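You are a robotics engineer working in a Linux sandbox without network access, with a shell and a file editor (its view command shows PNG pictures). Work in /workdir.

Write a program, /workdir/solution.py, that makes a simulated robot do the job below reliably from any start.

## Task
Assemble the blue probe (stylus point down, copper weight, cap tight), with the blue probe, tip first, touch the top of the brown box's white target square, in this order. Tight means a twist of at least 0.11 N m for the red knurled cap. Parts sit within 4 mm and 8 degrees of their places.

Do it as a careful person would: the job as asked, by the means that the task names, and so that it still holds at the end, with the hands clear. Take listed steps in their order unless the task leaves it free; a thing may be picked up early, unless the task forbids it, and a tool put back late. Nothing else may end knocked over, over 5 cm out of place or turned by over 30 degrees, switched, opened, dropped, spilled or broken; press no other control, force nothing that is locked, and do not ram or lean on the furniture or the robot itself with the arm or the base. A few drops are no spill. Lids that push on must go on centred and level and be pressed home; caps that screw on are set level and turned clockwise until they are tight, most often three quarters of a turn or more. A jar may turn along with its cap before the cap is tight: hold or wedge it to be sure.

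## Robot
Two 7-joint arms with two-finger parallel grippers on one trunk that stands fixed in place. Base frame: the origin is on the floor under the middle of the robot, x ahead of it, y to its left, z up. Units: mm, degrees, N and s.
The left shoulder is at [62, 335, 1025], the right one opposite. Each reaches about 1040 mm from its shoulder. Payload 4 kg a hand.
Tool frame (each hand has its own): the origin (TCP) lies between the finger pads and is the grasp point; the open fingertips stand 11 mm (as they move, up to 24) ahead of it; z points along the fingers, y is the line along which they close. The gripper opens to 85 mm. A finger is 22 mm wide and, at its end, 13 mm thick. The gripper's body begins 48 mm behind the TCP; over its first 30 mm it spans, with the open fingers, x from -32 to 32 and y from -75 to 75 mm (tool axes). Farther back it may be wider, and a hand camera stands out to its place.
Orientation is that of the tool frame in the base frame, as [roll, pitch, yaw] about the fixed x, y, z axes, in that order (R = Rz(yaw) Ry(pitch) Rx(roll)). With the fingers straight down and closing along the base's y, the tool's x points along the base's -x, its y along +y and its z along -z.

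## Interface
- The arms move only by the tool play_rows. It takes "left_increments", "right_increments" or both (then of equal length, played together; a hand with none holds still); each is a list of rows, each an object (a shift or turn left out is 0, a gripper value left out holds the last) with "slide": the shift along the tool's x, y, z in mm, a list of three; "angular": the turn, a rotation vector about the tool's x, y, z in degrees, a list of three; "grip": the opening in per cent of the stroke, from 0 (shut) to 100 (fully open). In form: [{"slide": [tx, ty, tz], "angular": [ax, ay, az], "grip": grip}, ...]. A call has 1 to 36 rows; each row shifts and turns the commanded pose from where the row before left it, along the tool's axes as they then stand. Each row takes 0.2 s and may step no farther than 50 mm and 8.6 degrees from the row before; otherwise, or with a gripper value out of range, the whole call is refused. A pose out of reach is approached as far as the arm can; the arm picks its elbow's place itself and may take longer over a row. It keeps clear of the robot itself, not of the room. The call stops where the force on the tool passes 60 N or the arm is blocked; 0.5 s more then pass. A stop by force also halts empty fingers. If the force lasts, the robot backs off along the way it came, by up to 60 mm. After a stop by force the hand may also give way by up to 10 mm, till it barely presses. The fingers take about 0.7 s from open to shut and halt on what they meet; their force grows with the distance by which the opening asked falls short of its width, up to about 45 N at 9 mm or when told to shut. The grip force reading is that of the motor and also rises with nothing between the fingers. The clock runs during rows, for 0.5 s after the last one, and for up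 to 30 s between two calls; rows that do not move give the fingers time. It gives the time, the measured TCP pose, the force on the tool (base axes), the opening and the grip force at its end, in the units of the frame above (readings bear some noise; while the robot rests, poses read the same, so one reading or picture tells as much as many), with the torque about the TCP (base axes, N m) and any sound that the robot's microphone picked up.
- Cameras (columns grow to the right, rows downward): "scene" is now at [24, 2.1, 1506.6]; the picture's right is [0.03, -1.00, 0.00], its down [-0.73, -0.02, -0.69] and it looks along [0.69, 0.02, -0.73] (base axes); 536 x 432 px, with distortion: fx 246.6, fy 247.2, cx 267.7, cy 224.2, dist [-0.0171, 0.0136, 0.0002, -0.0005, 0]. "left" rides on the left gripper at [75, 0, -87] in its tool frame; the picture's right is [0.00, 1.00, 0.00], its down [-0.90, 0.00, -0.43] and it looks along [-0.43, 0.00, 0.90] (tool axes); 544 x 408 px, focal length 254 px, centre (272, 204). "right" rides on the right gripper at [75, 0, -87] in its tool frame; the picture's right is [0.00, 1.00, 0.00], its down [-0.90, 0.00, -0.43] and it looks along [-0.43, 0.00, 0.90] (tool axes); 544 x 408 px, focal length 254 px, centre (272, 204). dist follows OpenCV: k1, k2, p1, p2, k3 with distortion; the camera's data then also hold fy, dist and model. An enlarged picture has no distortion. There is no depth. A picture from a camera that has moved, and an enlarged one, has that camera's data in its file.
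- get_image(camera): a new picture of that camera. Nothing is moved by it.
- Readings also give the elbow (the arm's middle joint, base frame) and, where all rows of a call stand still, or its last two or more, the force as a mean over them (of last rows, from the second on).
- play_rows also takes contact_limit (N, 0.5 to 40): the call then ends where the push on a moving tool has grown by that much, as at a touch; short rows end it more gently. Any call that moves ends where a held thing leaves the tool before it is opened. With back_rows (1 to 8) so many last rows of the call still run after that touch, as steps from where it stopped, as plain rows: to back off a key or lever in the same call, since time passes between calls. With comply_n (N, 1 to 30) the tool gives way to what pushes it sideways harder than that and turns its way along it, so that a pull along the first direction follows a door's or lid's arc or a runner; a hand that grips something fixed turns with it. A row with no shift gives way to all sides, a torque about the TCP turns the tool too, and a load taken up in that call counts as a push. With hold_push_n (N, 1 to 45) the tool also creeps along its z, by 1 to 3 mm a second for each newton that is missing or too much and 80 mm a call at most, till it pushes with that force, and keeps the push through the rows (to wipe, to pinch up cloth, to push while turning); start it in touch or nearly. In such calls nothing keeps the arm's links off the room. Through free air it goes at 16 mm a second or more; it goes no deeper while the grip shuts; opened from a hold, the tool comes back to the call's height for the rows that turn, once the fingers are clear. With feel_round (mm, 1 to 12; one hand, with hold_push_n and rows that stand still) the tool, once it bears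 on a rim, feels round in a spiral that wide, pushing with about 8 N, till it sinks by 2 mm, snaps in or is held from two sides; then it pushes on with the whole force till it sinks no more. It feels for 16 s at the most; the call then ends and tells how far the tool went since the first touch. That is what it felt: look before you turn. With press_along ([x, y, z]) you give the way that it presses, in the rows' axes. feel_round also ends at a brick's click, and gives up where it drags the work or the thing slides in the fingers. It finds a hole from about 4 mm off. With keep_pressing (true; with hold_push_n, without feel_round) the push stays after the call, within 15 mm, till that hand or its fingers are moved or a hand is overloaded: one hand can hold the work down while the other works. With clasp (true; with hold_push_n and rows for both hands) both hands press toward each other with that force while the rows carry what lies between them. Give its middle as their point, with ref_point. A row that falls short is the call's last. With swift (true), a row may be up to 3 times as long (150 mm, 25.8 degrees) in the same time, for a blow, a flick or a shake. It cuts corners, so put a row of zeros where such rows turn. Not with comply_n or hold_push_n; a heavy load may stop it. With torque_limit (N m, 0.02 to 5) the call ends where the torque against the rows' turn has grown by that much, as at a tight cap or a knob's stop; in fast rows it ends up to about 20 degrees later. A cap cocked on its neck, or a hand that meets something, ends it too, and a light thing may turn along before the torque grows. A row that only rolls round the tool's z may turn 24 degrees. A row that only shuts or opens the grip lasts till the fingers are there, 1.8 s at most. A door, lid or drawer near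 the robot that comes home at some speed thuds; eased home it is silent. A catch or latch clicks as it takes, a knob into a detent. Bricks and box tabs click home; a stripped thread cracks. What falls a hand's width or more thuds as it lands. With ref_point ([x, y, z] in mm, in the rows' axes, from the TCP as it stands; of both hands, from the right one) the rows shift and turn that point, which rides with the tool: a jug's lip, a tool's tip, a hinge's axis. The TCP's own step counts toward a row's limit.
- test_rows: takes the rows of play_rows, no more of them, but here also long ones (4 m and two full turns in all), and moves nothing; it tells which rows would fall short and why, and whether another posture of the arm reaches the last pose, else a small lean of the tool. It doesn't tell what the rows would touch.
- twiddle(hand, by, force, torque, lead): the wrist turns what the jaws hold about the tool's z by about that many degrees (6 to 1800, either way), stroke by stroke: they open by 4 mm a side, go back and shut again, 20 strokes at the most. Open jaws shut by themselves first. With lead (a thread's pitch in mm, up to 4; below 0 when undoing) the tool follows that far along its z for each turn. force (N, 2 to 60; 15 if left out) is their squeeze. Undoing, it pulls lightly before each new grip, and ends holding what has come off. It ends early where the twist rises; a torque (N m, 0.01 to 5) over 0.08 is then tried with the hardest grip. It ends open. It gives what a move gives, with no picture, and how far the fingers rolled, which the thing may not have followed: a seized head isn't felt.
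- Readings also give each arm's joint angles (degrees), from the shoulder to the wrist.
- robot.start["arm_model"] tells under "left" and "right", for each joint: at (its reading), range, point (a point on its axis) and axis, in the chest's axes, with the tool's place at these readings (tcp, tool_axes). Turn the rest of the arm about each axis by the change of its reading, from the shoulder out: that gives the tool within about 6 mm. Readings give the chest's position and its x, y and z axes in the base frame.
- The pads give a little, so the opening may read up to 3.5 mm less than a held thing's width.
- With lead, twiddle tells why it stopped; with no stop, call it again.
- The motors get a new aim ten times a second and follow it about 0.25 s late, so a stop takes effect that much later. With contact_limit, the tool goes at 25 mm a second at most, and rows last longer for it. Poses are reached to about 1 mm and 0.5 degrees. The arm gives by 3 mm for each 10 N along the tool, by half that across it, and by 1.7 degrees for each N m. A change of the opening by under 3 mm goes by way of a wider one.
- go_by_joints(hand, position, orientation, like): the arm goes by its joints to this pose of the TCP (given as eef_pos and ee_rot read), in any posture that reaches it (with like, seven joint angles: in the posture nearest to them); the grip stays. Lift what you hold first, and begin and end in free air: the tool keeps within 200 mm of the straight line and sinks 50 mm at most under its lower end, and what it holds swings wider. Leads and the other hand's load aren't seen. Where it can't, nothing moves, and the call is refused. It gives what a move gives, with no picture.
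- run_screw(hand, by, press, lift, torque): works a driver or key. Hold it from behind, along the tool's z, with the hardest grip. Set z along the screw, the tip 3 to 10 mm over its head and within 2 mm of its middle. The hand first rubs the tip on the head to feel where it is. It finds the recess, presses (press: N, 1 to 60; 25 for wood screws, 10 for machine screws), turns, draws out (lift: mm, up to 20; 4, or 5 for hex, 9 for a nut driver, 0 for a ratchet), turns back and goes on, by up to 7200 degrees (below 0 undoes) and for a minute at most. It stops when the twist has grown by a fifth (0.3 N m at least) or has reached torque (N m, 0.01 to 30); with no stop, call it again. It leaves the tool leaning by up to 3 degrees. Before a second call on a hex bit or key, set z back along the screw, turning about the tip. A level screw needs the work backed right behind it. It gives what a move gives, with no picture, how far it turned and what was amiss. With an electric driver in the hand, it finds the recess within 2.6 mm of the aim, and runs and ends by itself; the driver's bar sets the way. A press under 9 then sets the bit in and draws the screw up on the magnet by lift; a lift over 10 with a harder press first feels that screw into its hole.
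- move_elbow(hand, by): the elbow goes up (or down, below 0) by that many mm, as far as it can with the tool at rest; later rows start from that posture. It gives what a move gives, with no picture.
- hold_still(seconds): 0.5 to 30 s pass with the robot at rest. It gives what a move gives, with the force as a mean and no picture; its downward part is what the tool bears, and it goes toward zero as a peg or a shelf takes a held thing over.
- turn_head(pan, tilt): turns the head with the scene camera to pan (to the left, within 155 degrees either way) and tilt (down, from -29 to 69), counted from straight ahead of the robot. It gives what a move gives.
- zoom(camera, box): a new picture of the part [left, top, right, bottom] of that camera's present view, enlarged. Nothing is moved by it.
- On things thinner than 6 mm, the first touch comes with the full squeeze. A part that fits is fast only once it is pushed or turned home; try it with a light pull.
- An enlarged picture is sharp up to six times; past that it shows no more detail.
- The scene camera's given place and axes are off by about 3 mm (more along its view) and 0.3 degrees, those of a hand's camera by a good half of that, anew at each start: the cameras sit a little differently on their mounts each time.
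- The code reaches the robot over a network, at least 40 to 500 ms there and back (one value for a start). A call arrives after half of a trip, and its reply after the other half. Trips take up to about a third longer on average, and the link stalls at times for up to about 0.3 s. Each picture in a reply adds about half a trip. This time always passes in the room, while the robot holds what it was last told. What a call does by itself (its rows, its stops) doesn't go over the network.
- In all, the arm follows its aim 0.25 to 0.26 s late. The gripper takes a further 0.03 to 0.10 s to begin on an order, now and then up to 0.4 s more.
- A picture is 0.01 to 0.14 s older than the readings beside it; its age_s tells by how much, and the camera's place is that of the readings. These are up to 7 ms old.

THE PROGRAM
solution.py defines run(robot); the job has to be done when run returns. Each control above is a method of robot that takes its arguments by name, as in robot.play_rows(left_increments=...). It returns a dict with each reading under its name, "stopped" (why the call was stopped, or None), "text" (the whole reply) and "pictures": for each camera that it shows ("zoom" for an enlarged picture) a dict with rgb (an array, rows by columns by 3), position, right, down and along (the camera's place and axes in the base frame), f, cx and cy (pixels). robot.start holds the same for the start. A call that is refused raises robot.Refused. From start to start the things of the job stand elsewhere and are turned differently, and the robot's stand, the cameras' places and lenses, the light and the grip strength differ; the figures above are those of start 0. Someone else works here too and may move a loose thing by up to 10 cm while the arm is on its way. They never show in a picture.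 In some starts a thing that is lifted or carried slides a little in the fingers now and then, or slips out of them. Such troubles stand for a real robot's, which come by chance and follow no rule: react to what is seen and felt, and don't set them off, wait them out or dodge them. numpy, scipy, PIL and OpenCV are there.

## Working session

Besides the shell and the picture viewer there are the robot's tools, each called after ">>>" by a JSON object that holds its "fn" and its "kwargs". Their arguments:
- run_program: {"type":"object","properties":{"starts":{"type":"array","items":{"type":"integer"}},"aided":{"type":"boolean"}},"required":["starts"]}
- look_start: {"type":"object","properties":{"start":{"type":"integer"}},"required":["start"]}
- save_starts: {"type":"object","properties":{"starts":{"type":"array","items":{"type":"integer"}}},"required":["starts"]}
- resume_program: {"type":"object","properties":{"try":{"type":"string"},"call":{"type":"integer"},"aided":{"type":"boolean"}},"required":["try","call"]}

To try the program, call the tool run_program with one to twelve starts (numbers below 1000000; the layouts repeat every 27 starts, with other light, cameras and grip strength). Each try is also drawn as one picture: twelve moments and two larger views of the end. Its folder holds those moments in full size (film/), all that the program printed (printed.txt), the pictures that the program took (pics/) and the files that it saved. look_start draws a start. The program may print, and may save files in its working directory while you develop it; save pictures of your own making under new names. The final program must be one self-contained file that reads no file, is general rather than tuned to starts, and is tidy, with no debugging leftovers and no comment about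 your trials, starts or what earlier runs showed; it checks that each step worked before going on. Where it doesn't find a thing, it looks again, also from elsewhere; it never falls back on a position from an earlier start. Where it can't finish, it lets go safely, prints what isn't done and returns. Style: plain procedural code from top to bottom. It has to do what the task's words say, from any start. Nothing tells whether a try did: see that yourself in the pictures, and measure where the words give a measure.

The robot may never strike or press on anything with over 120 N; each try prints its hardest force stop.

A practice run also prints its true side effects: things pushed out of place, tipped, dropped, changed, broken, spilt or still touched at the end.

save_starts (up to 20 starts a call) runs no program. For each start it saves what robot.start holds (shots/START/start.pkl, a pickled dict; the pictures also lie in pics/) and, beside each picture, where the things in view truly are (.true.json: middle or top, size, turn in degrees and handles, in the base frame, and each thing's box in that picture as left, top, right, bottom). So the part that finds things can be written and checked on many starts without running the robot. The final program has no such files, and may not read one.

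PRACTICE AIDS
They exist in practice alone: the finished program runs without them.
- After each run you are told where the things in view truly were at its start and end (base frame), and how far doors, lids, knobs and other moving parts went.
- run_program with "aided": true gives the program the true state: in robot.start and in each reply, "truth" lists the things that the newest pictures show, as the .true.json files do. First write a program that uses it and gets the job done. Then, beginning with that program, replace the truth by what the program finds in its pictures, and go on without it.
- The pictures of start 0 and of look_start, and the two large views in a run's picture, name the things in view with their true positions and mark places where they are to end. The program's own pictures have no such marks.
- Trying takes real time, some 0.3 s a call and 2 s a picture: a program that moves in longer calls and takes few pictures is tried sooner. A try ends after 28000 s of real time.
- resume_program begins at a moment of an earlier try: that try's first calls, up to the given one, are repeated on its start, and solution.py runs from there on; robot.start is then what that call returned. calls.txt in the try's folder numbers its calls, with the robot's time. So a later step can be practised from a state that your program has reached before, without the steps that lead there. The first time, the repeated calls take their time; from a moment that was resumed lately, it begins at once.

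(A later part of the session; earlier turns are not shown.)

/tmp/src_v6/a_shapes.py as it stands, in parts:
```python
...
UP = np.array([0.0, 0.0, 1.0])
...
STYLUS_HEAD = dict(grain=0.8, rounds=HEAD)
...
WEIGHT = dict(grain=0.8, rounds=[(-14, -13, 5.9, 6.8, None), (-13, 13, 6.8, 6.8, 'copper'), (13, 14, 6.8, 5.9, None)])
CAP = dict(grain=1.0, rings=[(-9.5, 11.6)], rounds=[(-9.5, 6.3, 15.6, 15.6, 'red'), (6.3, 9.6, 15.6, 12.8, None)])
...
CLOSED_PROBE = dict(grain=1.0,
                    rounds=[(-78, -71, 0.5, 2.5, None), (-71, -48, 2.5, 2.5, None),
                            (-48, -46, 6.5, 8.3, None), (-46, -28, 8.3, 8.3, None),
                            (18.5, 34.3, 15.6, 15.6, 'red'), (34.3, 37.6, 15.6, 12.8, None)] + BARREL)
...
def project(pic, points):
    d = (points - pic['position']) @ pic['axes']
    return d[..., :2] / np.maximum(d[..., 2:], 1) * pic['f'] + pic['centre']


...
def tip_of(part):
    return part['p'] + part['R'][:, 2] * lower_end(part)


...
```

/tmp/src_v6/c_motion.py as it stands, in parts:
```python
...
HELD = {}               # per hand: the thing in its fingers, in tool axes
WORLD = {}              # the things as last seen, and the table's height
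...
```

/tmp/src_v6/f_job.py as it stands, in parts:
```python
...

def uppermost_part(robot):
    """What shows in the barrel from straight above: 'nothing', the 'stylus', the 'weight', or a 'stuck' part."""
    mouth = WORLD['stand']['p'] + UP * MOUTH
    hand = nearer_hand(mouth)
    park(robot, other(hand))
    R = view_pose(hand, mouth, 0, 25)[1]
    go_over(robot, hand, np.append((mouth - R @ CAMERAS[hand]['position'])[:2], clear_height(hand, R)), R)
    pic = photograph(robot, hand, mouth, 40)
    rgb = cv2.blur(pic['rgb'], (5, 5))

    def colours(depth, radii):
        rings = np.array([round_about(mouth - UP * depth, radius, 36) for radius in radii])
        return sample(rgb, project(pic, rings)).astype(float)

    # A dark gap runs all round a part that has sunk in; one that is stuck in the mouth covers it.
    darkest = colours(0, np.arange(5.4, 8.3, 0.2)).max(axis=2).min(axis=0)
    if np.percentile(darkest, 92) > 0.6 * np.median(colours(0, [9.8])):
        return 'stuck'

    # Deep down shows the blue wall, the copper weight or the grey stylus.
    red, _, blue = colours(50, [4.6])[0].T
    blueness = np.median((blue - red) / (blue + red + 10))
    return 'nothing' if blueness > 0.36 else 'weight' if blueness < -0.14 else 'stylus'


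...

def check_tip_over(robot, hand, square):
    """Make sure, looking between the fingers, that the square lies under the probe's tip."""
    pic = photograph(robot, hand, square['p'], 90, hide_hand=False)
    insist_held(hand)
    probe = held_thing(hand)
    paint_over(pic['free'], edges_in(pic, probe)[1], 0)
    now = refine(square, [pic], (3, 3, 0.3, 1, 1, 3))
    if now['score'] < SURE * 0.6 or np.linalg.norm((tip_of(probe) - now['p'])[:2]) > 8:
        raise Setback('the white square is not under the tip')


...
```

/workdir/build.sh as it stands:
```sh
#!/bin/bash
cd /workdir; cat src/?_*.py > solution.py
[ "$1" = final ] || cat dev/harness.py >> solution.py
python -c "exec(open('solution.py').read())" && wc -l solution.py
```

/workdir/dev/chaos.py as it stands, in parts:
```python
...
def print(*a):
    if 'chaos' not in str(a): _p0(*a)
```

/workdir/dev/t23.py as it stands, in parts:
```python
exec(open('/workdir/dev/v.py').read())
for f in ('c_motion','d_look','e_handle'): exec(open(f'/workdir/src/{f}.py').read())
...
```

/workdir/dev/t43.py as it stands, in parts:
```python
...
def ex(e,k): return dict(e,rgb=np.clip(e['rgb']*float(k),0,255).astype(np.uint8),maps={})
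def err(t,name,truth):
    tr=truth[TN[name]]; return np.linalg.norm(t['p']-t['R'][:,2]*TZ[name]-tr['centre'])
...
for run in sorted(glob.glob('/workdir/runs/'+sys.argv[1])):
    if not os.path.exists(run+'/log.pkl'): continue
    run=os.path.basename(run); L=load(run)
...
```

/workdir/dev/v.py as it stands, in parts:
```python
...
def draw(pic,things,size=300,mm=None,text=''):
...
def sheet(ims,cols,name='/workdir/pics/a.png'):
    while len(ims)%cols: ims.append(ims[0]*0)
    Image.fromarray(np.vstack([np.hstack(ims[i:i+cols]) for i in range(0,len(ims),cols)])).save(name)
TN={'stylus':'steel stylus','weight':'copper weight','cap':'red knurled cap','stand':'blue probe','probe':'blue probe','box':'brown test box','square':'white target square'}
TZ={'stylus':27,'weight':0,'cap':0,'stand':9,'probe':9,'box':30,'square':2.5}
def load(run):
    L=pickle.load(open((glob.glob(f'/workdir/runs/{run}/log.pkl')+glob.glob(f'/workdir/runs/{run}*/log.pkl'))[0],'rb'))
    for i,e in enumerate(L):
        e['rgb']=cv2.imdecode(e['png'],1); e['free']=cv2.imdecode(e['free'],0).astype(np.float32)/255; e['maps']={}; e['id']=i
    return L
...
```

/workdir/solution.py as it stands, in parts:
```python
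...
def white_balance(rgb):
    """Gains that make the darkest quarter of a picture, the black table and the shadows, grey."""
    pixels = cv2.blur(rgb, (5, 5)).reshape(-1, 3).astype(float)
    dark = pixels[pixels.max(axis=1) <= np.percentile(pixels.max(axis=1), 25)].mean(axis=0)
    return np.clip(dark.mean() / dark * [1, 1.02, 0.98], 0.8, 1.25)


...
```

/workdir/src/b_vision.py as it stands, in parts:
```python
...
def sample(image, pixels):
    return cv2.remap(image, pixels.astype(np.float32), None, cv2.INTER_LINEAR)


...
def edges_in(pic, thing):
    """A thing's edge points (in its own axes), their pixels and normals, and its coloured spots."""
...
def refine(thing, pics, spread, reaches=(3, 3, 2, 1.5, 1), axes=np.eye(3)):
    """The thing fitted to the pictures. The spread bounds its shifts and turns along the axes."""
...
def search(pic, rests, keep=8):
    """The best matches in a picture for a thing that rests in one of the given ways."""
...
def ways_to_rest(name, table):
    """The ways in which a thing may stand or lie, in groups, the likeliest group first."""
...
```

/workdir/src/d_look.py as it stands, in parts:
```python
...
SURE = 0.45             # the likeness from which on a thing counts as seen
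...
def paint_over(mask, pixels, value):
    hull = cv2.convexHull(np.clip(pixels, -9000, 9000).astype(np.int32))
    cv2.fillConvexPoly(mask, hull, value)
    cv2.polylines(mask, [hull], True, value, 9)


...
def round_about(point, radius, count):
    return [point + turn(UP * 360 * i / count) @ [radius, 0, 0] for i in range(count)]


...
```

```bash
cd /workdir && cat > dev/t48.py <<'E'
exec(open('/workdir/dev/t43.py').read().split('KS=')[0])
ims=[]
STEP=dict(stylus='insert_stylus',weight='insert_weight',cap='close_probe',square='touch_square')
for run,name,k in (('023_start26','cap',1.4),('024_start4','cap',1.4),('026_start28','cap',1.4),('023_start24','stylus',1.4),('026_start49','stylus',1.4),('026_start49','weight',1.0)):
    L=load(run); es=[e for e in L if STEP[name] in e['by'] and 'locate' in e['by']]
    v=[]
    for e in L[es[0]['id']:]:
        if 'locate' not in e['by']: break
        if e['camera']!='scene': v.append(e)
    v=[ex(e,k) for e in v[-2:]]; WORLD.clear(); WORLD.update(v[0]['world'])
    for e in v:
        tr=e['truth'][TN[name]]
        f=search(e,ways_to_rest(name,WORLD['table'])[0])[:1]
        print(run,name,[(round(t['score'],2),round(err(t,name,e['truth']))) for t in f],tr['tilt'])
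        t=dict(shape=dict(cap=CAP,stylus=STYLUS_HEAD,weight=WEIGHT)[name],p=np.array(tr['centre'])+UP*TZ[name],R=np.eye(3))
        im=draw(e,[t],170,70,f'{run} {name}'); ims.append(im)
sheet(ims,6)
E
OMP_NUM_THREADS=1 python dev/t48.py
```

```text
023_start26 cap [(0.63, 32)] 0
023_start26 cap [(0.96, 1)] 0
024_start4 cap [(0.59, 32)] 0
024_start4 cap [(0.94, 1)] 0
026_start28 cap [(0.33, 64)] 0
026_start28 cap [(0.96, 1)] 0
023_start24 stylus [(0.42, 54)] 2
023_start24 stylus [(0.64, 1)] 2
026_start49 stylus [(0.38, 35)] 2
026_start49 stylus [(0.62, 1)] 2
026_start49 weight [(0.37, 475)] 90
026_start49 weight [(0.48, 482)] 90
```

View /workdir/pics/a.png

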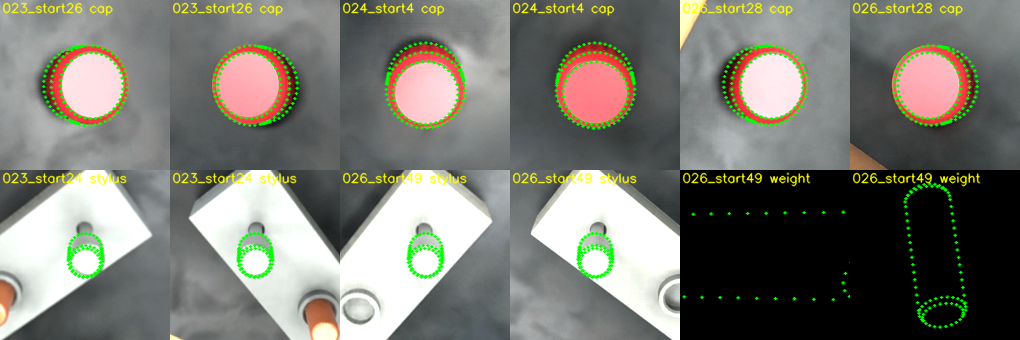

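```bash
cd /workdir && cat > dev/t49.py <<'E'
exec(open('/workdir/dev/t43.py').read().split('KS=')[0])
exec(open('/workdir/src/f_job.py').read())
out={}
for run in sorted(glob.glob('/workdir/runs/02[2-7]*')):
    if not os.path.exists(run+'/log.pkl'): continue
    run=os.path.basename(run); L=load(run)
    for e in L:
        if e['by'][0]=='uppermost_part':
            base=None
            for k in (1,0.6,1.4,1.8):
                pic=ex(e,k); mouth=e['point']; rgb=cv2.blur(pic['rgb'],(5,5))
                def colours(depth, radii):
                    rings = np.array([round_about(mouth - UP * depth, radius, 36) for radius in radii])
                    return sample(rgb, project(pic, rings)).astype(float)
                darkest = colours(0, np.arange(5.4, 8.3, 0.2)).max(axis=2).min(axis=0)
                r=np.percentile(darkest, 92)/np.median(colours(0, [9.8]))
                red, _, blue = colours(50, [4.6])[0].T
                b=np.median((blue - red) / (blue + red + 10))
                cls='stuck' if r>0.6 else 'nothing' if b>0.36 else 'weight' if b<-0.14 else 'stylus'
                base=base or cls
                out.setdefault((base,k),[]).append((r,b,cls==base))
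        if e['by'][0]=='check_tip_over' and e['fits']:
            for k in (1,0.6,1.4,1.8):
                pic=ex(e,k); h=e['camera']; p,R=e['tool'][h]; HELD.clear(); HELD.update(e['held'])
                hd=e['held'][h]; probe=dict(shape=CLOSED_PROBE,p=p+R@hd['p'],R=R@hd['R']); pic['free']=pic['free'].copy()
                paint_over(pic['free'],edges_in(pic,probe)[1],0)
                now=refine(e['world']['square'],[pic],(3,3,0.3,1,1,3))
                out.setdefault(('tip',k),[]).append((now['score'],np.linalg.norm((tip_of(probe)-now['p'])[:2]),now['score']>SURE*.6))
for key,v in sorted(out.items()):
    v=np.array(v,float); print(key,f'{int(v[:,2].sum())}/{len(v)}',np.percentile(v[:,0],[0,50,100]).round(2),np.percentile(v[:,1],[0,50,100]).round(2))
E
OMP_NUM_THREADS=1 python dev/t49.py
```

```text
('nothing', 0.6) 60/60 [0.22 0.26 0.36] [0.61 0.67 0.74]
('nothing', 1) 60/60 [0.22 0.26 0.36] [0.69 0.75 0.8 ]
('nothing', 1.4) 60/60 [0.25 0.32 0.5 ] [0.74 0.8  0.84]
('nothing', 1.8) 59/60 [0.32 0.4  0.65] [0.77 0.84 0.87]
('stylus', 0.6) 34/34 [0.14 0.2  0.23] [0.   0.02 0.07]
('stylus', 1) 34/34 [0.15 0.2  0.23] [0.   0.03 0.08]
('stylus', 1.4) 34/34 [0.16 0.24 0.31] [0.   0.03 0.08]
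('stylus', 1.8) 34/34 [0.2 0.3 0.4] [0.   0.03 0.08]
('tip', 0.6) 30/30 [0.45 0.77 0.91] [0.58 1.23 2.14]
('tip', 1) 30/30 [0.5  0.8  0.92] [0.59 1.23 2.15]
('tip', 1.4) 30/30 [0.5  0.77 0.91] [0.55 1.26 2.09]
('tip', 1.8) 30/30 [0.4  0.65 0.87] [0.3  1.18 2.08]
('weight', 0.6) 15/15 [0.18 0.23 0.35] [-0.43 -0.4  -0.31]
('weight', 1) 15/15 [0.18 0.23 0.35] [-0.44 -0.41 -0.31]
('weight', 1.4) 15/15 [0.23 0.27 0.37] [-0.37 -0.3  -0.16]
('weight', 1.8) 10/15 [0.27 0.35 0.46] [-0.26 -0.18 -0.04]
```

```bash
cd /workdir && export OMP_NUM_THREADS=1 OPENBLAS_NUM_THREADS=1; cat dev/verify.py; (python dev/t43.py '02[2-6]*' 1 stylus,weight,cap,stand > /tmp/o1.txt 2>&1 &) ; timeout 560 python dev/t23.py '02[0457]*' 2>&1 | cut -c1-110 > /tmp/o3.txt; cat /tmp/o1.txt /tmp/o3.txt
```

```text
import sys,glob,json,re,cv2,numpy as np
ims=[]
for d in sorted(glob.glob('/workdir/runs/'+sys.argv[1]))[int(sys.argv[2]):int(sys.argv[3])]:
    C=[l.split() for l in open(d+'/calls.txt') if re.match(r'\d+ [\d.]+ s',l)]; K=[c[3] for c in C]; N=[int(c[0]) for c in C]
    F=sorted(int(f.split('/')[-1].split('_')[0]) for f in glob.glob(d+'/pics/*_zoom.json')); I=[i for i in range(len(K)) if K[i]=='zoom']; assert len(F)==len(I),(len(F),len(I))
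    Z=[(n,i,json.load(open(f'{d}/pics/{n:03d}_zoom.json'))) for n,i in zip(F,I)]
    tw=[i for i in range(len(K)) if K[i]=='twiddle']
    touch=[z for z in Z if K[z[1]-4:z[1]]==['zoom','play_rows','play_rows','hold_still'] and z[1]>tw[-1]][-1]
    side=next(z for z in Z if z[1]>touch[1])
    mouth=[z for z in Z if z[2]['f']>1400 and z[2]['position'][2]<1300 and z[1]<tw[0] and abs(z[2]['along'][2])>0.97]
    row=[]
    for z in (mouth[1],mouth[-1],touch,side):
        im=cv2.resize(cv2.imread(f'{d}/pics/{z[0]:03d}_zoom.png'),(360,270),interpolation=cv2.INTER_AREA)
        cv2.putText(im,f"{d.split('start')[-1]} #{z[0]}",(3,14),0,0.5,(0,255,255),1,cv2.LINE_AA); row.append(im)
    ims.append(np.hstack(row)); print(d.split('/')[-1],'twiddles',len(tw),'mouth pics',len(mouth))
cv2.imwrite('/workdir/pics/a.png',np.vstack(ims))
020_start10 stylus no guess
020_start10 22 stylus  score 0.69 err [-0.8  0.2  0.5] grasp 0.0 left open 32 z[ 0.3  -0.17 -0.94] shift nan
020_start10 31 weight lying score 0.66 err [0.1 0.2 0.3] grasp 2.9 right open 32 z[ 0.07  0.17 -0.98] shift 0.
020_start10 39 weight lying score 0.69 err [ 69.  -71.9   0.3] grasp 2.6 right open 32 z[ 0.06  0.16 -0.98] sh
020_start10 45 weight lying score 0.75 err [-0.2  0.1  0.3] grasp 3.2 left open 32 z[ 0.15  0.08 -0.99] shift 
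020_start10 51 weight lying score 0.75 err [-0.3 -0.   0.2] grasp 3.2 left open 32 z[ 0.15  0.08 -0.99] shift 
020_start10 57 weight lying score 0.73 err [-0.   0.2  0.3] grasp 3.3 left open 32 z[ 0.15  0.08 -0.99] shift 
020_start10 65 cap  score 0.94 err [0.4 0.3 1. ] grasp 0.0 left open 49 z[ 0.17 -0.03 -0.98] shift nan
020_start14 12 stylus  score 0.68 err [-0.   0.7  0.8] grasp 0.0 left open 32 z[ 0.3  -0.17 -0.94] shift nan
020_start14 21 weight  score 0.76 err [-0.2  0.6 -2.9] grasp 0.0 left open 32 z[ 0.3  -0.17 -0.94] shift nan
020_start14 29 cap  score 0.93 err [-0.2 -0.1  1.2] grasp 0.1 left open 49 z[ 0.16 -0.06 -0.98] shift nan
020_start15 12 stylus  score 0.61 err [ 0.7 -0.3  0.3] grasp 0.1 left open 32 z[ 0.26 -0.22 -0.94] shift nan
020_start15 21 weight  score 0.83 err [-0.   0.5  0.3] grasp 0.2 left open 32 z[ 0.17 -0.3  -0.94] shift nan
020_start15 29 cap  score 0.94 err [-0.2  0.3  0.7] grasp 0.0 right open 49 z[ 0.16  0.06 -0.98] shift nan
020_start23 12 stylus  score 0.68 err [0.3 0.5 0.3] grasp 0.0 left open 32 z[ 0.22 -0.26 -0.94] shift nan
020_start23 23 weight lying score 0.70 err [-0.2 -0.1  0.1] grasp 0.0 right open 32 z[ 0.  0. -1.] shift 0.0
020_start23 31 cap  score 0.94 err [ 0.5 -0.2  0.8] grasp 0.0 right open 49 z[ 0.15  0.09 -0.98] shift nan
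024_start21 12 stylus  score 0.65 err [ 0.  -0.3  0.8] grasp 0.0 left open 32 z[ 0.3  -0.17 -0.94] shift nan
024_start21 19 weight  score 0.82 err [-0.2 -0.5  0.8] grasp 0.0 left open 32 z[ 0.26 -0.22 -0.94] shift nan
024_start21 25 cap  score 0.93 err [-0.  -0.2  1.3] grasp 0.0 left open 49 z[ 0.16 -0.06 -0.98] shift nan
024_start21 30 cap  score 0.90 err [0.3 0.3 1.2] grasp 0.0 left open 49 z[ 0.17 -0.03 -0.98] shift nan
024_start21 35 cap lying score 0.66 err [0.  0.7 0.4] grasp 0.9 right open 49 z[ 0.34 -0.06 -0.94] shift 0.0
024_start21 40 cap lying score 0.76 err [0.2 0.6 0.4] grasp 0.9 right open 49 z[ 0.32 -0.03 -0.95] shift 0.0
024_start21 47 cap  score 0.93 err [-0.6  0.5  1.3] grasp 0.0 right open 49 z[ 0.09  0.15 -0.98] shift nan
Traceback (most recent call last):
  File "/workdir/dev/t23.py", line 5, in <module>
    L=load(os.path.basename(run))
  File "<string>", line 22, in load
IndexError: list index out of range
```

```bash
cd /workdir && export OMP_NUM_THREADS=1 OPENBLAS_NUM_THREADS=1; sed 's#/workdir/src/#/tmp/src_v6/#g' dev/v.py > /tmp/v_old.py; sed 's#/workdir/src/#/tmp/src_v6/#g; s#/workdir/dev/v.py#/tmp/v_old.py#' dev/t23.py > /tmp/t23_old.py; python /tmp/t23_old.py 020_start10 | cut -c1-80; grep -n "inspect\|PRINT" runs/020_start10/log.txt | cut -c1-170 | head -14; python dev/t23.py '027*' | cut -c1-90; cat /tmp/o1.txt
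```

```text
020_start10 stylus no guess
020_start10 22 stylus  score 0.69 err [-0.8  0.2  0.5] grasp 0.0 left open 32 z[
020_start10 31 weight lying score 0.66 err [0.1 0.2 0.3] grasp 2.9 right open 32
020_start10 39 weight lying score 0.69 err [ 69.  -71.9   0.3] grasp 2.6 right o
020_start10 45 weight lying score 0.75 err [-0.2  0.1  0.3] grasp 3.2 left open 
020_start10 51 weight lying score 0.74 err [-0.2 -0.   0.2] grasp 3.3 left open 
020_start10 57 weight lying score 0.73 err [-0.   0.2  0.3] grasp 3.3 left open 
020_start10 65 cap  score 0.94 err [0.4 0.3 1. ] grasp 0.0 left open 49 z[ 0.17 
42:  87.3 pic 10 right look_from_above<inspect<locate
47:  99.0 pic 11 left look_from_above<inspect<locate
52: 111.1 pic 12 right look_from_above<inspect<locate
53: 111.1 inspect [632.0, 69.0, 927.0] stylus p[648.3, 70.9, 896.9] tilt 2.7 score 0.36 ERR[-67.0, 120.9, 30.9] truetilt 2
89: 176.1 PRINT Setback: the stylus has not sunk into the barrel
104: 200.0 pic 20 right look_from_above<inspect<locate
107: 205.7 pic 21 right look_from_above<inspect<locate
108: 205.7 inspect [714.0, -50.0, 866.0] stylus p[714.8, -50.9, 866.5] tilt 0.9 score 0.69 ERR[-0.8, 0.2, 0.5] truetilt 2
153: 278.2 pic 29 right look_from_above<inspect<locate
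156: 283.6 pic 30 right look_from_above<inspect<locate
157: 283.6 inspect [732.0, -130.0, 807.0] weight p[733.1, -131.8, 807.3] tilt 89.3 score 0.66 ERR[0.1, 0.2, 0.3] truetilt 90
175: 305.8 PRINT Setback: it found no way there; nothing moved
203: 357.8 pic 37 right look_from_above<inspect<locate
206: 363.9 pic 38 right look_from_above<inspect<locate
```

```bash
cd /workdir && python - <<'E'
s=open('dev/verify.py').read()
s=s.replace("    touch=[z","    if not open(d+'/printed.txt').read().strip().split('\\n')[-1].startswith('Done'): print(d,'NOT DONE'); continue\n    touch=[z")
s=s.replace("(360,270)","(200,150)").replace("cv2.imwrite('/workdir/pics/a.png',np.vstack(ims))","ims+=[ims[0]*0]*(len(ims)%2)\ncv2.imwrite('/workdir/pics/a.png',np.vstack([np.hstack(ims[i:i+2]) for i in range(0,len(ims),2)]))")
open('dev/verify.py','w').write(s)
E
python dev/verify.py '030_*' 0 12; cat /tmp/o1.txt
```

```text
030_start105 twiddles 2 mouth pics 4
030_start106 twiddles 2 mouth pics 4
030_start107 twiddles 2 mouth pics 4
030_start130577 twiddles 2 mouth pics 4
030_start18344 twiddles 2 mouth pics 4
030_start264018 twiddles 2 mouth pics 4
030_start401933 twiddles 2 mouth pics 4
030_start5021 twiddles 2 mouth pics 4
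/workdir/runs/030_start555102 NOT DONE
030_start730461 twiddles 2 mouth pics 4
030_start77210 twiddles 2 mouth pics 4
030_start912788 twiddles 2 mouth pics 4
```

View /workdir/pics/a.png

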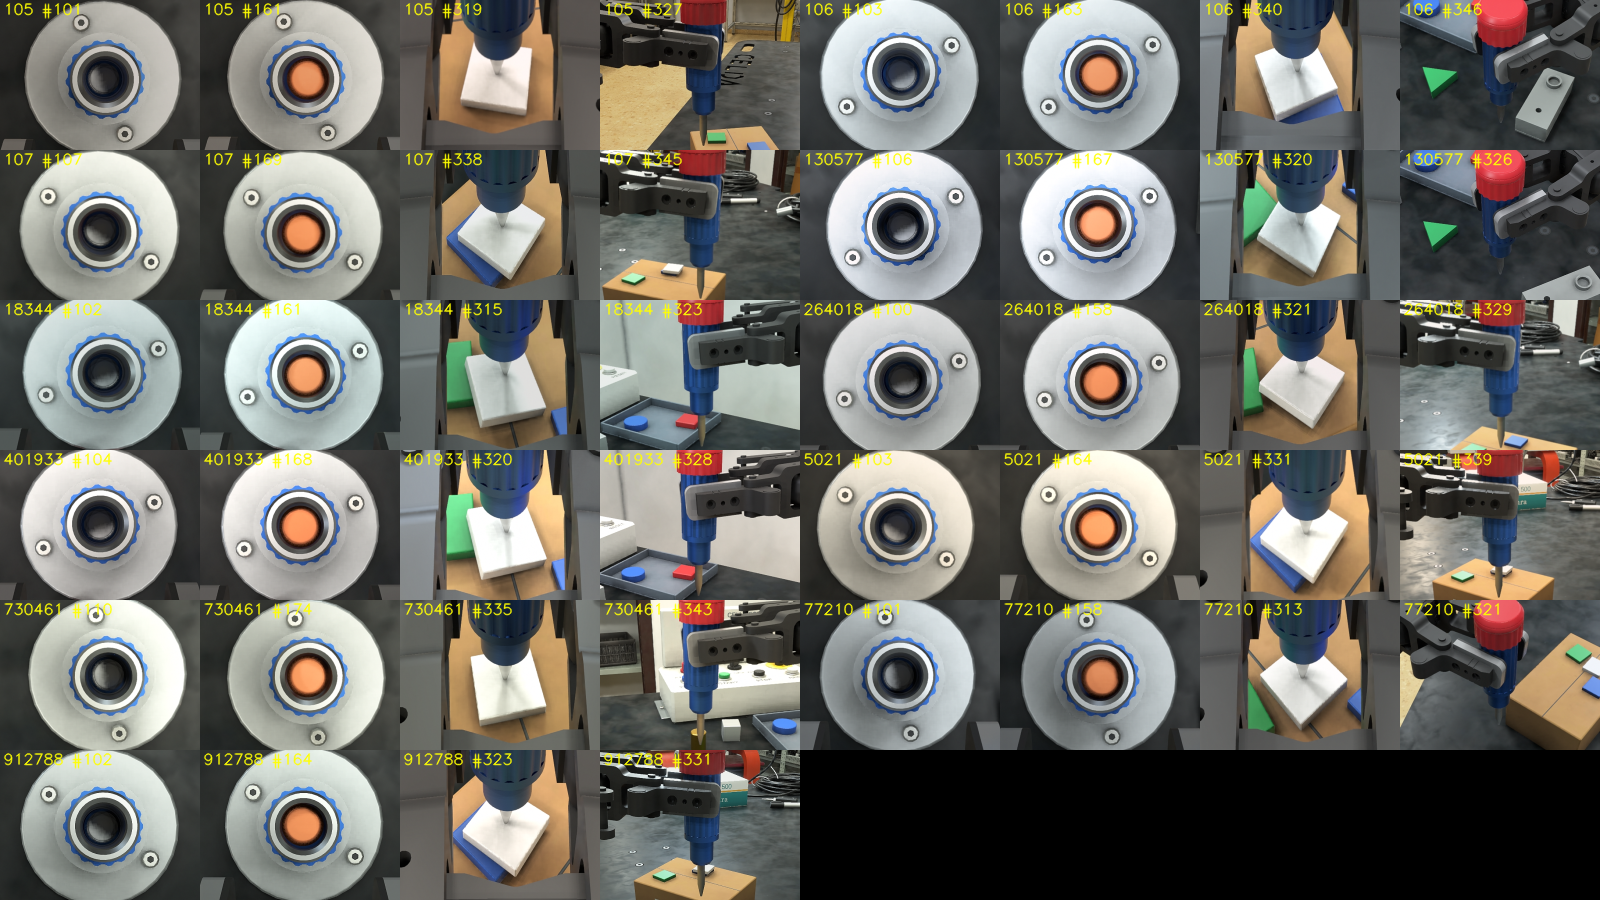

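```bash
cd /workdir && cat > dev/t50.py <<'E'
exec(open('/workdir/dev/v.py').read())
import json,re
rows=[]
for d in sorted(glob.glob('/workdir/runs/02[89]_*')+glob.glob('/workdir/runs/03*')):
    if not open(d+'/printed.txt').read().strip().split('\n')[-1].startswith('Done'): continue
    C=[l.split() for l in open(d+'/calls.txt') if re.match(r'\d+ [\d.]+ s',l)]; K=[c[3] for c in C]
    F=sorted(int(f.split('/')[-1].split('_')[0]) for f in glob.glob(d+'/pics/*_zoom.json')); I=[i for i in range(len(K)) if K[i]=='zoom']
    n=[n for n,i in zip(F,I) if K[i-4:i]==['zoom','play_rows','play_rows','hold_still']][-1]
    rgb=np.array(Image.open(f'{d}/pics/{n:03d}_zoom.png').convert('RGB')); h,w=rgb.shape[:2]
    patch=rgb[h//2+15:h//2+45,w//2-30:w//2+30].reshape(-1,3); out=[]
    for cam in('left','right'):
        g=white_balance(np.array(Image.open(f'{d}/pics/000_{cam}.png').convert('RGB')))
        c=np.clip(np.median(patch,axis=0)*g,0,255); out.append(((c.max()-c.min())/c.max(),c.max()/255))
    rows.append((min(out)[0],max(out)[0],min(out)[1]))
print(len(rows),np.percentile(rows,[0,50,90,100],axis=0).round(2))
E
python dev/t50.py; cat /tmp/o1.txt; ./build.sh final; awk 'length>120' solution.py | wc -l; diff /tmp/solution_028.py solution.py
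```

```text
35 [[0.01 0.01 0.73]
 [0.02 0.05 0.84]
 [0.03 0.1  0.9 ]
 [0.04 0.14 0.95]]
1570 solution.py
0
145c145,146
<     grey = ramp(saturation, 0.42, 0.28)
---
>     # Overexposed, brown turns pale yellow, and other colours pale as well: white has to be very pure.
>     brown = np.maximum(tint(32, 12, 0.3), tint(55, 20, 0.18) * ramp(value, 0.8, 0.9))
147c148,149
<                 brown=tint(32, 12, 0.3), blue=tint(221, 14, 0.3), steel=grey, white=grey * ramp(value, 0.5, 0.7))
---
>                 brown=brown, blue=tint(221, 14, 0.3), steel=ramp(saturation, 0.42, 0.28),
>                 white=ramp(saturation, 0.24, 0.02) * ramp(value, 0.4, 0.55))
300c302
<     """Pixels at which it is worth trying the shape: its colour, with edges near by."""
---
>     """Pixels at which it is worth trying the shape: on or amid its colour, with edges near by."""
302c304
<     likely = cv2.blur(view['colours'][colour], (5, 5)) > 0.3
---
>     likely = cv2.morphologyEx(cv2.blur(view['colours'][colour], (5, 5)), cv2.MORPH_CLOSE, np.ones((13, 13))) > 0.3
712c714,715
<     Cardboard looks like copper in a highlight, so the weight has to show its deeper hue as well."""
---
>     Cardboard looks like copper in a highlight, so the weight has to show its deeper hue as well.
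>     The floor is as brown as the box, so the box has to stand out from what is round it."""
717a721,723
>     if thing['shape'] is BOX:
>         ring = project(pic, np.array([round_about(thing['p'] - 30 * UP, 125, 36)]))
>         return sample(colour_maps(pic['rgb'])['brown'], ring).sum() < 0.4 * sample(pic['free'], ring).sum()
749,753c755,756
<     for pic in pictures_near(robot, last_place(name), False):
<         thing = refine(WORLD[name], [pic], WORLD[name]['spread']) if name in WORLD else None
<         if thing is None or thing['score'] < 0.6:
<             thing = next(matches_in(pic, name), None)
<         if thing:
---
>     for pic in pictures_near(robot, last_place('stand'), False):
>         for thing in matches_in(pic, name):
```

```bash
cd /workdir && cp solution.py /tmp/solution_031.py; python -c "
import random; random.seed(31); L=list(range(27)); random.shuffle(L); L+=random.sample(range(27),8)
print([27*random.randrange(200,37000)+l for l in L])"; sleep 200; cat /tmp/o1.txt
```

```text
[441672, 377577, 389237, 742108, 973991, 111653, 96658, 323719, 634464, 243824, 366143, 266608, 671462, 59141, 157763, 945397, 781630, 391787, 373002, 770521, 655615, 348348, 590467, 393240, 858441, 78693, 471447, 599964, 524514, 597007, 706407, 857975, 565244, 382588, 174053]
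cap hand      x1.0: 15/15 score min 0.92 med 0.93 
cap scene     x1.0: 14/15 score min 0.91 med 0.92 026s28(0.00,-1)
stand hand    x1.0: 126/126 score min 0.71 med 0.79 
stand scene   x1.0: 18/21 score min 0.74 med 0.86 023s21(0.85,13) 024s21(0.85,13) 026s49(0.85,13)
stylus hand   x1.0: 20/20 score min 0.57 med 0.65 
stylus scene  x1.0: 20/20 score min 0.54 med 0.75 
weight hand   x1.0: 14/15 score min 0.66 med 0.84 026s49(0.00,-1)
weight scene  x1.0: 14/15 score min 0.53 med 0.74 026s49(0.00,-1)
```

>>> {"fn": "run_program", "kwargs": {"starts": [555102,441672,377577,389237,742108,973991,111653,96658,323719,634464,243824,366143]}}

```text
start 555102: the program ran to its end; ended at 734 s after 335 calls; force stops 0; side effects: none; picture: runs/032_start555102/film.png
truly, at the start (base frame, mm): steel stylus middle [484.0, -73.0, 839.0], turned -146.0 degrees; copper weight middle [440.0, -103.0, 844.0], turned -146.0 degrees; red knurled cap middle [576.0, 86.0, 809.0], turned 132.0 degrees; blue probe middle [566.0, -14.0, 879.0], turned -135.0 degrees; white target square middle [717.0, 50.0, 862.0], turned 122.0 degrees; grey stylus rack middle [462.0, -88.0, 818.0], turned -146.0 degrees; green test triangle middle [611.0, -205.0, 807.0], turned -25.0 degrees; red test square middle [499.0, -364.0, 809.0], turned -37.0 degrees; green target square middle [742.0, 90.0, 862.0], turned -151.0 degrees; blue target square middle [742.0, 28.0, 862.0], turned -143.0 degrees; grey sample tray middle [548.0, -371.0, 810.0], turned -45.0 degrees; brown test box middle [722.0, 47.0, 830.0], turned -142.0 degrees; brass test cylinder middle [693.0, -226.0, 820.0], turned -45.0 degrees; blue test disc middle [598.0, -378.0, 810.0], turned -45.0 degrees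; aluminium gauge cube middle [672.0, -304.0, 815.0], turned -57.0 degrees
truly, at the end (base frame, mm): steel stylus middle [566.0, -14.0, 845.0], turned -165.0 degrees; copper weight middle [566.0, -14.0, 894.0], turned 175.0 degrees; red knurled cap middle [566.0, -14.0, 916.0], turned 96.0 degrees; blue probe middle [566.0, -14.0, 879.0], turned -135.0 degrees; white target square middle [717.0, 50.0, 862.0], turned 122.0 degrees
truly, parts that move: blue camera button slides from 0 (shut) to 4 (open) mm: -0 at the start, -0 to -0 on the way, -0 at the end; green start button slides from 0 (shut) to 4 (open) mm: -0 at the start, -0 to -0 on the way, -0 at the end
Setback: the cap is no longer where it was
Done: the probe is assembled, has touched the white square and stands in its holder.

start 441672: the program ran to its end; ended at 1401 s after 616 calls; force stops 0; side effects: none; picture: runs/032_start441672/film.png
truly, at the start (base frame, mm): steel stylus middle [629.0, -38.0, 839.0], turned -134.0 degrees; copper weight middle [592.0, -76.0, 844.0], turned -134.0 degrees; red knurled cap middle [444.0, -56.0, 809.0], turned -75.0 degrees; blue probe middle [566.0, -14.0, 879.0], turned -135.0 degrees; white target square middle [758.0, 160.0, 862.0], turned -96.0 degrees; red test square middle [499.0, -364.0, 809.0], turned -37.0 degrees
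truly, at the end (base frame, mm): red knurled cap middle [565.0, -14.0, 916.0], turned -66.0 degrees; blue probe middle [565.0, -14.0, 879.0], turned -136.0 degrees; white target square middle [758.0, 160.0, 862.0], turned -96.0 degrees
truly, parts that move: blue camera button slides from 0 (shut) to 4 (open) mm: -0 at the start, -0 to -0 on the way, -0 at the end; green start button slides from 0 (shut) to 4 (open) mm: -0 at the start, -0 to -0 on the way, -0 at the end; red power switch turns from 0 (shut) to 90 (open) degrees: 90 at the start, 90 to 90 on the way, 90 at the end
Setback: the right hand was stopped: stopped in row 1 (right hand): the held thing left the tool; the commanded pose is now the measured one
Setback: the right arm was stopped: stopped (right hand): the held thing left the tool; the commanded pose is now the measured one
Setback: the right hand was stopped: stopped in row 5 (right hand): the held thing left the tool; the commanded pose is now the measured one
Setback: the right hand was stopped: stopped in row 1 (right hand): the held thing left the tool; the commanded pose is now the measured one
Setback: the weight had to be laid down for a new grip
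Setback: the right hand was stopped: stopped in row 5 (right hand): the held thing left the tool; the commanded pose is now the measured one
Setback: the right hand was stopped: stopped in row 1 (right hand): the held thing left the tool; the commanded pose is now the measured one
Setback: the right hand was stopped: stopped in row 1 (right hand): the held thing left the tool; the commanded pose is now the measured one
Setback: the cap is no longer where it was
Done: the probe is assembled, has touched the white square and stands in its holder.

start 377577: the program ran to its end; ended at 4374 s after 927 calls; force stops 0; side effects: tp stylus on the floor; picture: runs/032_start377577/film.png
truly, at the start (base frame, mm): steel stylus middle [484.0, -73.0, 839.0], turned -146.0 degrees; copper weight middle [440.0, -103.0, 844.0], turned -146.0 degrees; red knurled cap middle [576.0, 86.0, 809.0], turned 132.0 degrees; blue probe middle [566.0, -14.0, 879.0], turned -135.0 degrees; white target square middle [717.0, 49.0, 862.0], turned 122.0 degrees; grey stylus rack middle [462.0, -89.0, 818.0], turned -146.0 degrees
truly, at the end (base frame, mm): steel stylus middle [226.0, 490.0, 5.0], turned 152.0 degrees; copper weight middle [442.0, -102.0, 844.0], turned -146.0 degrees; red knurled cap middle [576.0, 86.0, 809.0], turned 132.0 degrees; blue probe middle [566.0, -13.0, 879.0], turned -136.0 degrees; white target square middle [717.0, 49.0, 862.0], turned 122.0 degrees
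truly, parts that move: blue camera button slides from 0 (shut) to 4 (open) mm: -0 at the start, -0 to -0 on the way, -0 at the end; green start button slides from 0 (shut) to 4 (open) mm: -0 at the start, -0 to -0 on the way, -0 at the end; white reset button slides from 0 (shut) to 4 (open) mm: -0 at the start, -0 to -0 on the way, -0 at the end; red power switch turns from 0 (shut) to 90 (open) degrees: 90 at the start, 90 to 90 on the way, 90 at the end; red emergency stop slides from 0 (shut) to 7 (open) mm: 0 at the start, 0 to 0 on the way, 0 at the end
Setback: the right hand was stopped: stopped in row 7 (right hand): the held thing left the tool; the commanded pose is now the measured one
Setback: the stylus does not go into the barrel
Setback: the left arm was stopped: stopped (right hand): the held thing left the tool; the commanded pose is now the measured one
Setback: the stylus has left the fingers
Setback: the fingers did not close on the stylus
Setback: the stylus is no longer where it was
Setback: the stylus had to be pushed into the open
Setback: the stylus is no longer where it was
Setback: the stylus is no longer where it was
Setback: the stylus is no longer where it was
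Setback: the stylus is no longer where it was
Not done: put the stylus in, put the weight in, screw the cap on, touch the white square, put the probe back

start 389237: the program ran to its end; ended at 668 s after 302 calls; force stops 0; side effects: none; picture: runs/032_start389237/film.png
truly, at the start (base frame, mm): steel stylus middle [537.0, -32.0, 839.0], turned -125.0 degrees; copper weight middle [507.0, -76.0, 844.0], turned -125.0 degrees; red knurled cap middle [637.0, -76.0, 809.0], turned 45.0 degrees; blue probe middle [560.0, 40.0, 879.0], turned -90.0 degrees; white target square middle [629.0, 237.0, 865.0], turned -67.0 degrees; green target square middle [615.0, 260.0, 862.0], turned -89.0 degrees; blue target square middle [670.0, 230.0, 862.0], turned -82.0 degrees; brown test box middle [644.0, 222.0, 830.0], turned -81.0 degrees; grey stylus rack middle [521.0, -55.0, 818.0], turned -125.0 degrees
truly, at the end (base frame, mm): steel stylus middle [560.0, 40.0, 845.0], turned -124.0 degrees; copper weight middle [560.0, 40.0, 894.0], turned -113.0 degrees; red knurled cap middle [560.0, 40.0, 916.0], turned 88.0 degrees; blue probe middle [560.0, 40.0, 879.0], turned -107.0 degrees; white target square middle [629.0, 237.0, 865.0], turned -67.0 degrees
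truly, parts that move: blue camera button slides from 0 (shut) to 4 (open) mm: -0 at the start, -0 to -0 on the way, -0 at the end
Done: the probe is assembled, has touched the white square and stands in its holder.

start 742108: the program ran to its end; ended at 742 s after 321 calls; force stops 0; side effects: none; picture: runs/032_start742108/film.png
truly, at the start (base frame, mm): steel stylus middle [508.0, -13.0, 839.0], turned -64.0 degrees; copper weight middle [537.0, -78.0, 844.0], turned -55.0 degrees; red knurled cap middle [647.0, -70.0, 809.0], turned 160.0 degrees; blue probe middle [610.0, -10.0, 879.0], turned -90.0 degrees; white target square middle [683.0, 144.0, 865.0], turned 37.0 degrees; grey stylus rack middle [520.0, -37.0, 818.0], turned -64.0 degrees; green target square middle [641.0, 158.0, 862.0], turned -100.0 degrees
truly, at the end (base frame, mm): steel stylus middle [610.0, -9.0, 845.0], turned -106.0 degrees; copper weight middle [610.0, -9.0, 894.0], turned -61.0 degrees; red knurled cap middle [610.0, -9.0, 916.0], turned 99.0 degrees; blue probe middle [610.0, -9.0, 879.0], turned -96.0 degrees; white target square middle [683.0, 144.0, 865.0], turned 37.0 degrees
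truly, parts that move: blue camera button slides from 0 (shut) to 4 (open) mm: -0 at the start, -0 to -0 on the way, -0 at the end
Done: the probe is assembled, has touched the white square and stands in its holder.

start 973991: the program ran to its end; ended at 684 s after 301 calls; force stops 0; side effects: none; picture: runs/032_start973991/film.png
truly, at the start (base frame, mm): steel stylus middle [495.0, 82.0, 839.0], turned -90.0 degrees; copper weight middle [507.0, 43.0, 844.0], turned 173.0 degrees; red knurled cap middle [596.0, -11.0, 809.0], turned 89.0 degrees; blue probe middle [560.0, 140.0, 879.0], turned -90.0 degrees; white target square middle [536.0, 268.0, 865.0], turned -136.0 degrees; grey stylus rack middle [495.0, 55.0, 818.0], turned -90.0 degrees; green target square middle [513.0, 315.0, 862.0], turned -96.0 degrees; blue target square middle [564.0, 279.0, 862.0], turned -89.0 degrees; brown test box middle [537.0, 274.0, 830.0], turned -88.0 degrees
truly, at the end (base frame, mm): steel stylus middle [560.0, 139.0, 845.0], turned -52.0 degrees; copper weight middle [560.0, 139.0, 894.0], turned -163.0 degrees; red knurled cap middle [560.0, 139.0, 916.0], turned 120.0 degrees; blue probe middle [560.0, 139.0, 879.0], turned -88.0 degrees; white target square middle [537.0, 268.0, 865.0], turned -136.0 degrees
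truly, parts that move: blue camera button slides from 0 (shut) to 4 (open) mm: -0 at the start, -0 to -0 on the way, -0 at the end; green start button slides from 0 (shut) to 4 (open) mm: -0 at the start, -0 to -0 on the way, -0 at the end
Done: the probe is assembled, has touched the white square and stands in its holder.

start 111653: the program ran to its end; ended at 797 s after 326 calls; force stops 0; side effects: none; picture: runs/032_start111653/film.png
truly, at the start (base frame, mm): steel stylus middle [711.0, 26.0, 839.0], turned -145.0 degrees; copper weight middle [668.0, -5.0, 844.0], turned -145.0 degrees; red knurled cap middle [567.0, 69.0, 809.0], turned 146.0 degrees; blue probe middle [636.0, 57.0, 879.0], turned -135.0 degrees; white target square middle [796.0, 256.0, 862.0], turned -64.0 degrees; red test square middle [569.0, -293.0, 809.0], turned -37.0 degrees
truly, at the end (base frame, mm): steel stylus middle [637.0, 57.0, 845.0], turned -150.0 degrees; copper weight middle [636.0, 57.0, 894.0], turned -123.0 degrees; red knurled cap middle [637.0, 57.0, 916.0], turned 125.0 degrees; blue probe middle [637.0, 57.0, 879.0], turned -155.0 degrees; white target square middle [796.0, 256.0, 862.0], turned -64.0 degrees
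truly, parts that move: blue camera button slides from 0 (shut) to 4 (open) mm: -0 at the start, -0 to -0 on the way, -0 at the end; green start button slides from 0 (shut) to 4 (open) mm: -0 at the start, -0 to -0 on the way, -0 at the end
Done: the probe is assembled, has touched the white square and stands in its holder.

start 96658: the program ran to its end; ended at 718 s after 307 calls; force stops 0; side effects: none; picture: runs/032_start96658/film.png
truly, at the start (base frame, mm): steel stylus middle [571.0, -77.0, 839.0], turned -86.0 degrees; copper weight middle [575.0, -130.0, 844.0], turned -86.0 degrees; red knurled cap middle [473.0, -32.0, 809.0], turned -122.0 degrees; blue probe middle [560.0, 40.0, 879.0], turned -90.0 degrees; white target square middle [618.0, 232.0, 867.0], turned 163.0 degrees; green target square middle [585.0, 280.0, 862.0], turned -120.0 degrees; blue target square middle [617.0, 227.0, 862.0], turned -112.0 degrees; brown test box middle [591.0, 233.0, 830.0], turned -111.0 degrees
truly, at the end (base frame, mm): copper weight middle [561.0, 40.0, 894.0], turned -30.0 degrees; red knurled cap middle [560.0, 40.0, 916.0], turned -132.0 degrees; blue probe middle [560.0, 40.0, 879.0], turned -102.0 degrees; white target square middle [618.0, 232.0, 867.0], turned 163.0 degrees
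truly, parts that move: blue camera button slides from 0 (shut) to 4 (open) mm: -0 at the start, -0 to -0 on the way, -0 at the end; green start button slides from 0 (shut) to 4 (open) mm: -0 at the start, -0 to -0 on the way, -0 at the end; black stop button slides from 0 (shut) to 4 (open) mm: -0 at the start, -0 to -0 on the way, -0 at the end
Done: the probe is assembled, has touched the white square and stands in its holder.

start 323719: the program ran to its end; ended at 744 s after 305 calls; force stops 0; side effects: none; picture: runs/032_start323719/film.png
truly, at the start (base frame, mm): steel stylus middle [586.0, -41.0, 839.0], turned -73.0 degrees; copper weight middle [601.0, -92.0, 844.0], turned -73.0 degrees; red knurled cap middle [508.0, -27.0, 809.0], turned 122.0 degrees; blue probe middle [560.0, 40.0, 879.0], turned -90.0 degrees; white target square middle [601.0, 217.0, 862.0], turned -119.0 degrees; grey stylus rack middle [593.0, -67.0, 818.0], turned -73.0 degrees; blue target square middle [607.0, 249.0, 862.0], turned -114.0 degrees; green test triangle middle [727.0, -63.0, 807.0], turned 20.0 degrees; green target square middle [577.0, 303.0, 862.0], turned -122.0 degrees; brown test box middle [580.0, 256.0, 830.0], turned -114.0 degrees; red test square middle [760.0, -255.0, 809.0], turned 8.0 degrees
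truly, at the end (base frame, mm): steel stylus middle [560.0, 39.0, 845.0], turned -63.0 degrees; red knurled cap middle [560.0, 40.0, 916.0], turned 158.0 degrees; blue probe middle [560.0, 40.0, 879.0], turned -105.0 degrees; white target square middle [601.0, 217.0, 862.0], turned -119.0 degrees
truly, parts that move: blue camera button slides from 0 (shut) to 4 (open) mm: -0 at the start, -0 to -0 on the way, -0 at the end; green start button slides from 0 (shut) to 4 (open) mm: -0 at the start, -0 to -0 on the way, -0 at the end
Done: the probe is assembled, has touched the white square and stands in its holder.

start 634464: the program ran to its end; ended at 740 s after 309 calls; force stops 0; side effects: none; picture: runs/032_start634464/film.png
truly, at the start (base frame, mm): steel stylus middle [603.0, -197.0, 839.0], turned -118.0 degrees; copper weight middle [578.0, -244.0, 844.0], turned -118.0 degrees; red knurled cap middle [544.0, -127.0, 809.0], turned 40.0 degrees; blue probe middle [560.0, -60.0, 879.0], turned -90.0 degrees; white target square middle [535.0, 117.0, 865.0], turned -11.0 degrees; green target square middle [510.0, 137.0, 862.0], turned -80.0 degrees; blue target square middle [568.0, 117.0, 862.0], turned -72.0 degrees; brown test box middle [544.0, 105.0, 830.0], turned -72.0 degrees; grey stylus rack middle [590.0, -221.0, 818.0], turned -118.0 degrees
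truly, at the end (base frame, mm): steel stylus middle [560.0, -59.0, 845.0], turned -119.0 degrees; copper weight middle [560.0, -59.0, 894.0], turned -146.0 degrees; red knurled cap middle [560.0, -59.0, 916.0], turned -2.0 degrees; blue probe middle [560.0, -59.0, 879.0], turned -103.0 degrees; white target square middle [535.0, 117.0, 865.0], turned -11.0 degrees
truly, parts that move: blue camera button slides from 0 (shut) to 4 (open) mm: -0 at the start, -0 to -0 on the way, -0 at the end; green start button slides from 0 (shut) to 4 (open) mm: -0 at the start, -0 to -0 on the way, -0 at the end; black stop button slides from 0 (shut) to 4 (open) mm: -0 at the start, -0 to -0 on the way, -0 at the end; white reset button slides from 0 (shut) to 4 (open) mm: -0 at the start, -0 to -0 on the way, -0 at the end
Done: the probe is assembled, has touched the white square and stands in its holder.

start 243824: the program ran to its end; ended at 796 s after 322 calls; force stops 0; side effects: none; picture: runs/032_start243824/film.png
truly, at the start (base frame, mm): steel stylus middle [696.0, -2.0, 839.0], turned -136.0 degrees; copper weight middle [682.0, -37.0, 844.0], turned -44.0 degrees; red knurled cap middle [566.0, -4.0, 809.0], turned -126.0 degrees; blue probe middle [636.0, 57.0, 879.0], turned -135.0 degrees; white target square middle [682.0, 161.0, 862.0], turned -124.0 degrees; red test square middle [569.0, -293.0, 809.0], turned -37.0 degrees; grey sample tray middle [619.0, -300.0, 810.0], turned -45.0 degrees; green test triangle middle [682.0, -134.0, 807.0], turned -25.0 degrees; green target square middle [734.0, 219.0, 862.0], turned -139.0 degrees; blue test disc middle [668.0, -307.0, 810.0], turned -45.0 degrees; blue target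 square middle [746.0, 158.0, 862.0], turned -132.0 degrees; brown test box middle [723.0, 173.0, 830.0], turned -131.0 degrees; grey stylus rack middle [676.0, -21.0, 818.0], turned -136.0 degrees
truly, at the end (base frame, mm): steel stylus middle [636.0, 57.0, 845.0], turned -134.0 degrees; red knurled cap middle [636.0, 57.0, 916.0], turned -151.0 degrees; blue probe middle [636.0, 57.0, 879.0], turned -154.0 degrees; white target square middle [682.0, 161.0, 862.0], turned -124.0 degrees
truly, parts that move: blue camera button slides from 0 (shut) to 4 (open) mm: -0 at the start, -0 to -0 on the way, -0 at the end; green start button slides from 0 (shut) to 4 (open) mm: -0 at the start, -0 to -0 on the way, -0 at the end
Done: the probe is assembled, has touched the white square and stands in its holder.

start 366143: the program ran to its end; ended at 747 s after 310 calls; force stops 0; side effects: none; picture: runs/032_start366143/film.png
truly, at the start (base frame, mm): steel stylus middle [604.0, -44.0, 839.0], turned -119.0 degrees; copper weight middle [546.0, -193.0, 807.0], turned 157.0 degrees; red knurled cap middle [493.0, -97.0, 809.0], turned -70.0 degrees; blue probe middle [560.0, 40.0, 879.0], turned -90.0 degrees; white target square middle [520.0, 121.0, 862.0], turned 64.0 degrees; green target square middle [475.0, 200.0, 862.0], turned -76.0 degrees; blue target square middle [535.0, 184.0, 862.0], turned -68.0 degrees; brown test box middle [512.0, 170.0, 830.0], turned -67.0 degrees; grey stylus rack middle [591.0, -68.0, 818.0], turned -119.0 degrees
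truly, at the end (base frame, mm): copper weight middle [560.0, 41.0, 894.0], turned 177.0 degrees; red knurled cap middle [561.0, 40.0, 916.0], turned -41.0 degrees; blue probe middle [561.0, 40.0, 879.0], turned -102.0 degrees; white target square middle [520.0, 121.0, 862.0], turned 64.0 degrees
truly, parts that move: blue camera button slides from 0 (shut) to 4 (open) mm: -0 at the start, -0 to -0 on the way, -0 at the end; black stop button slides from 0 (shut) to 4 (open) mm: -0 at the start, -0 to -0 on the way, -0 at the end
Done: the probe is assembled, has touched the white square and stands in its holder.
```

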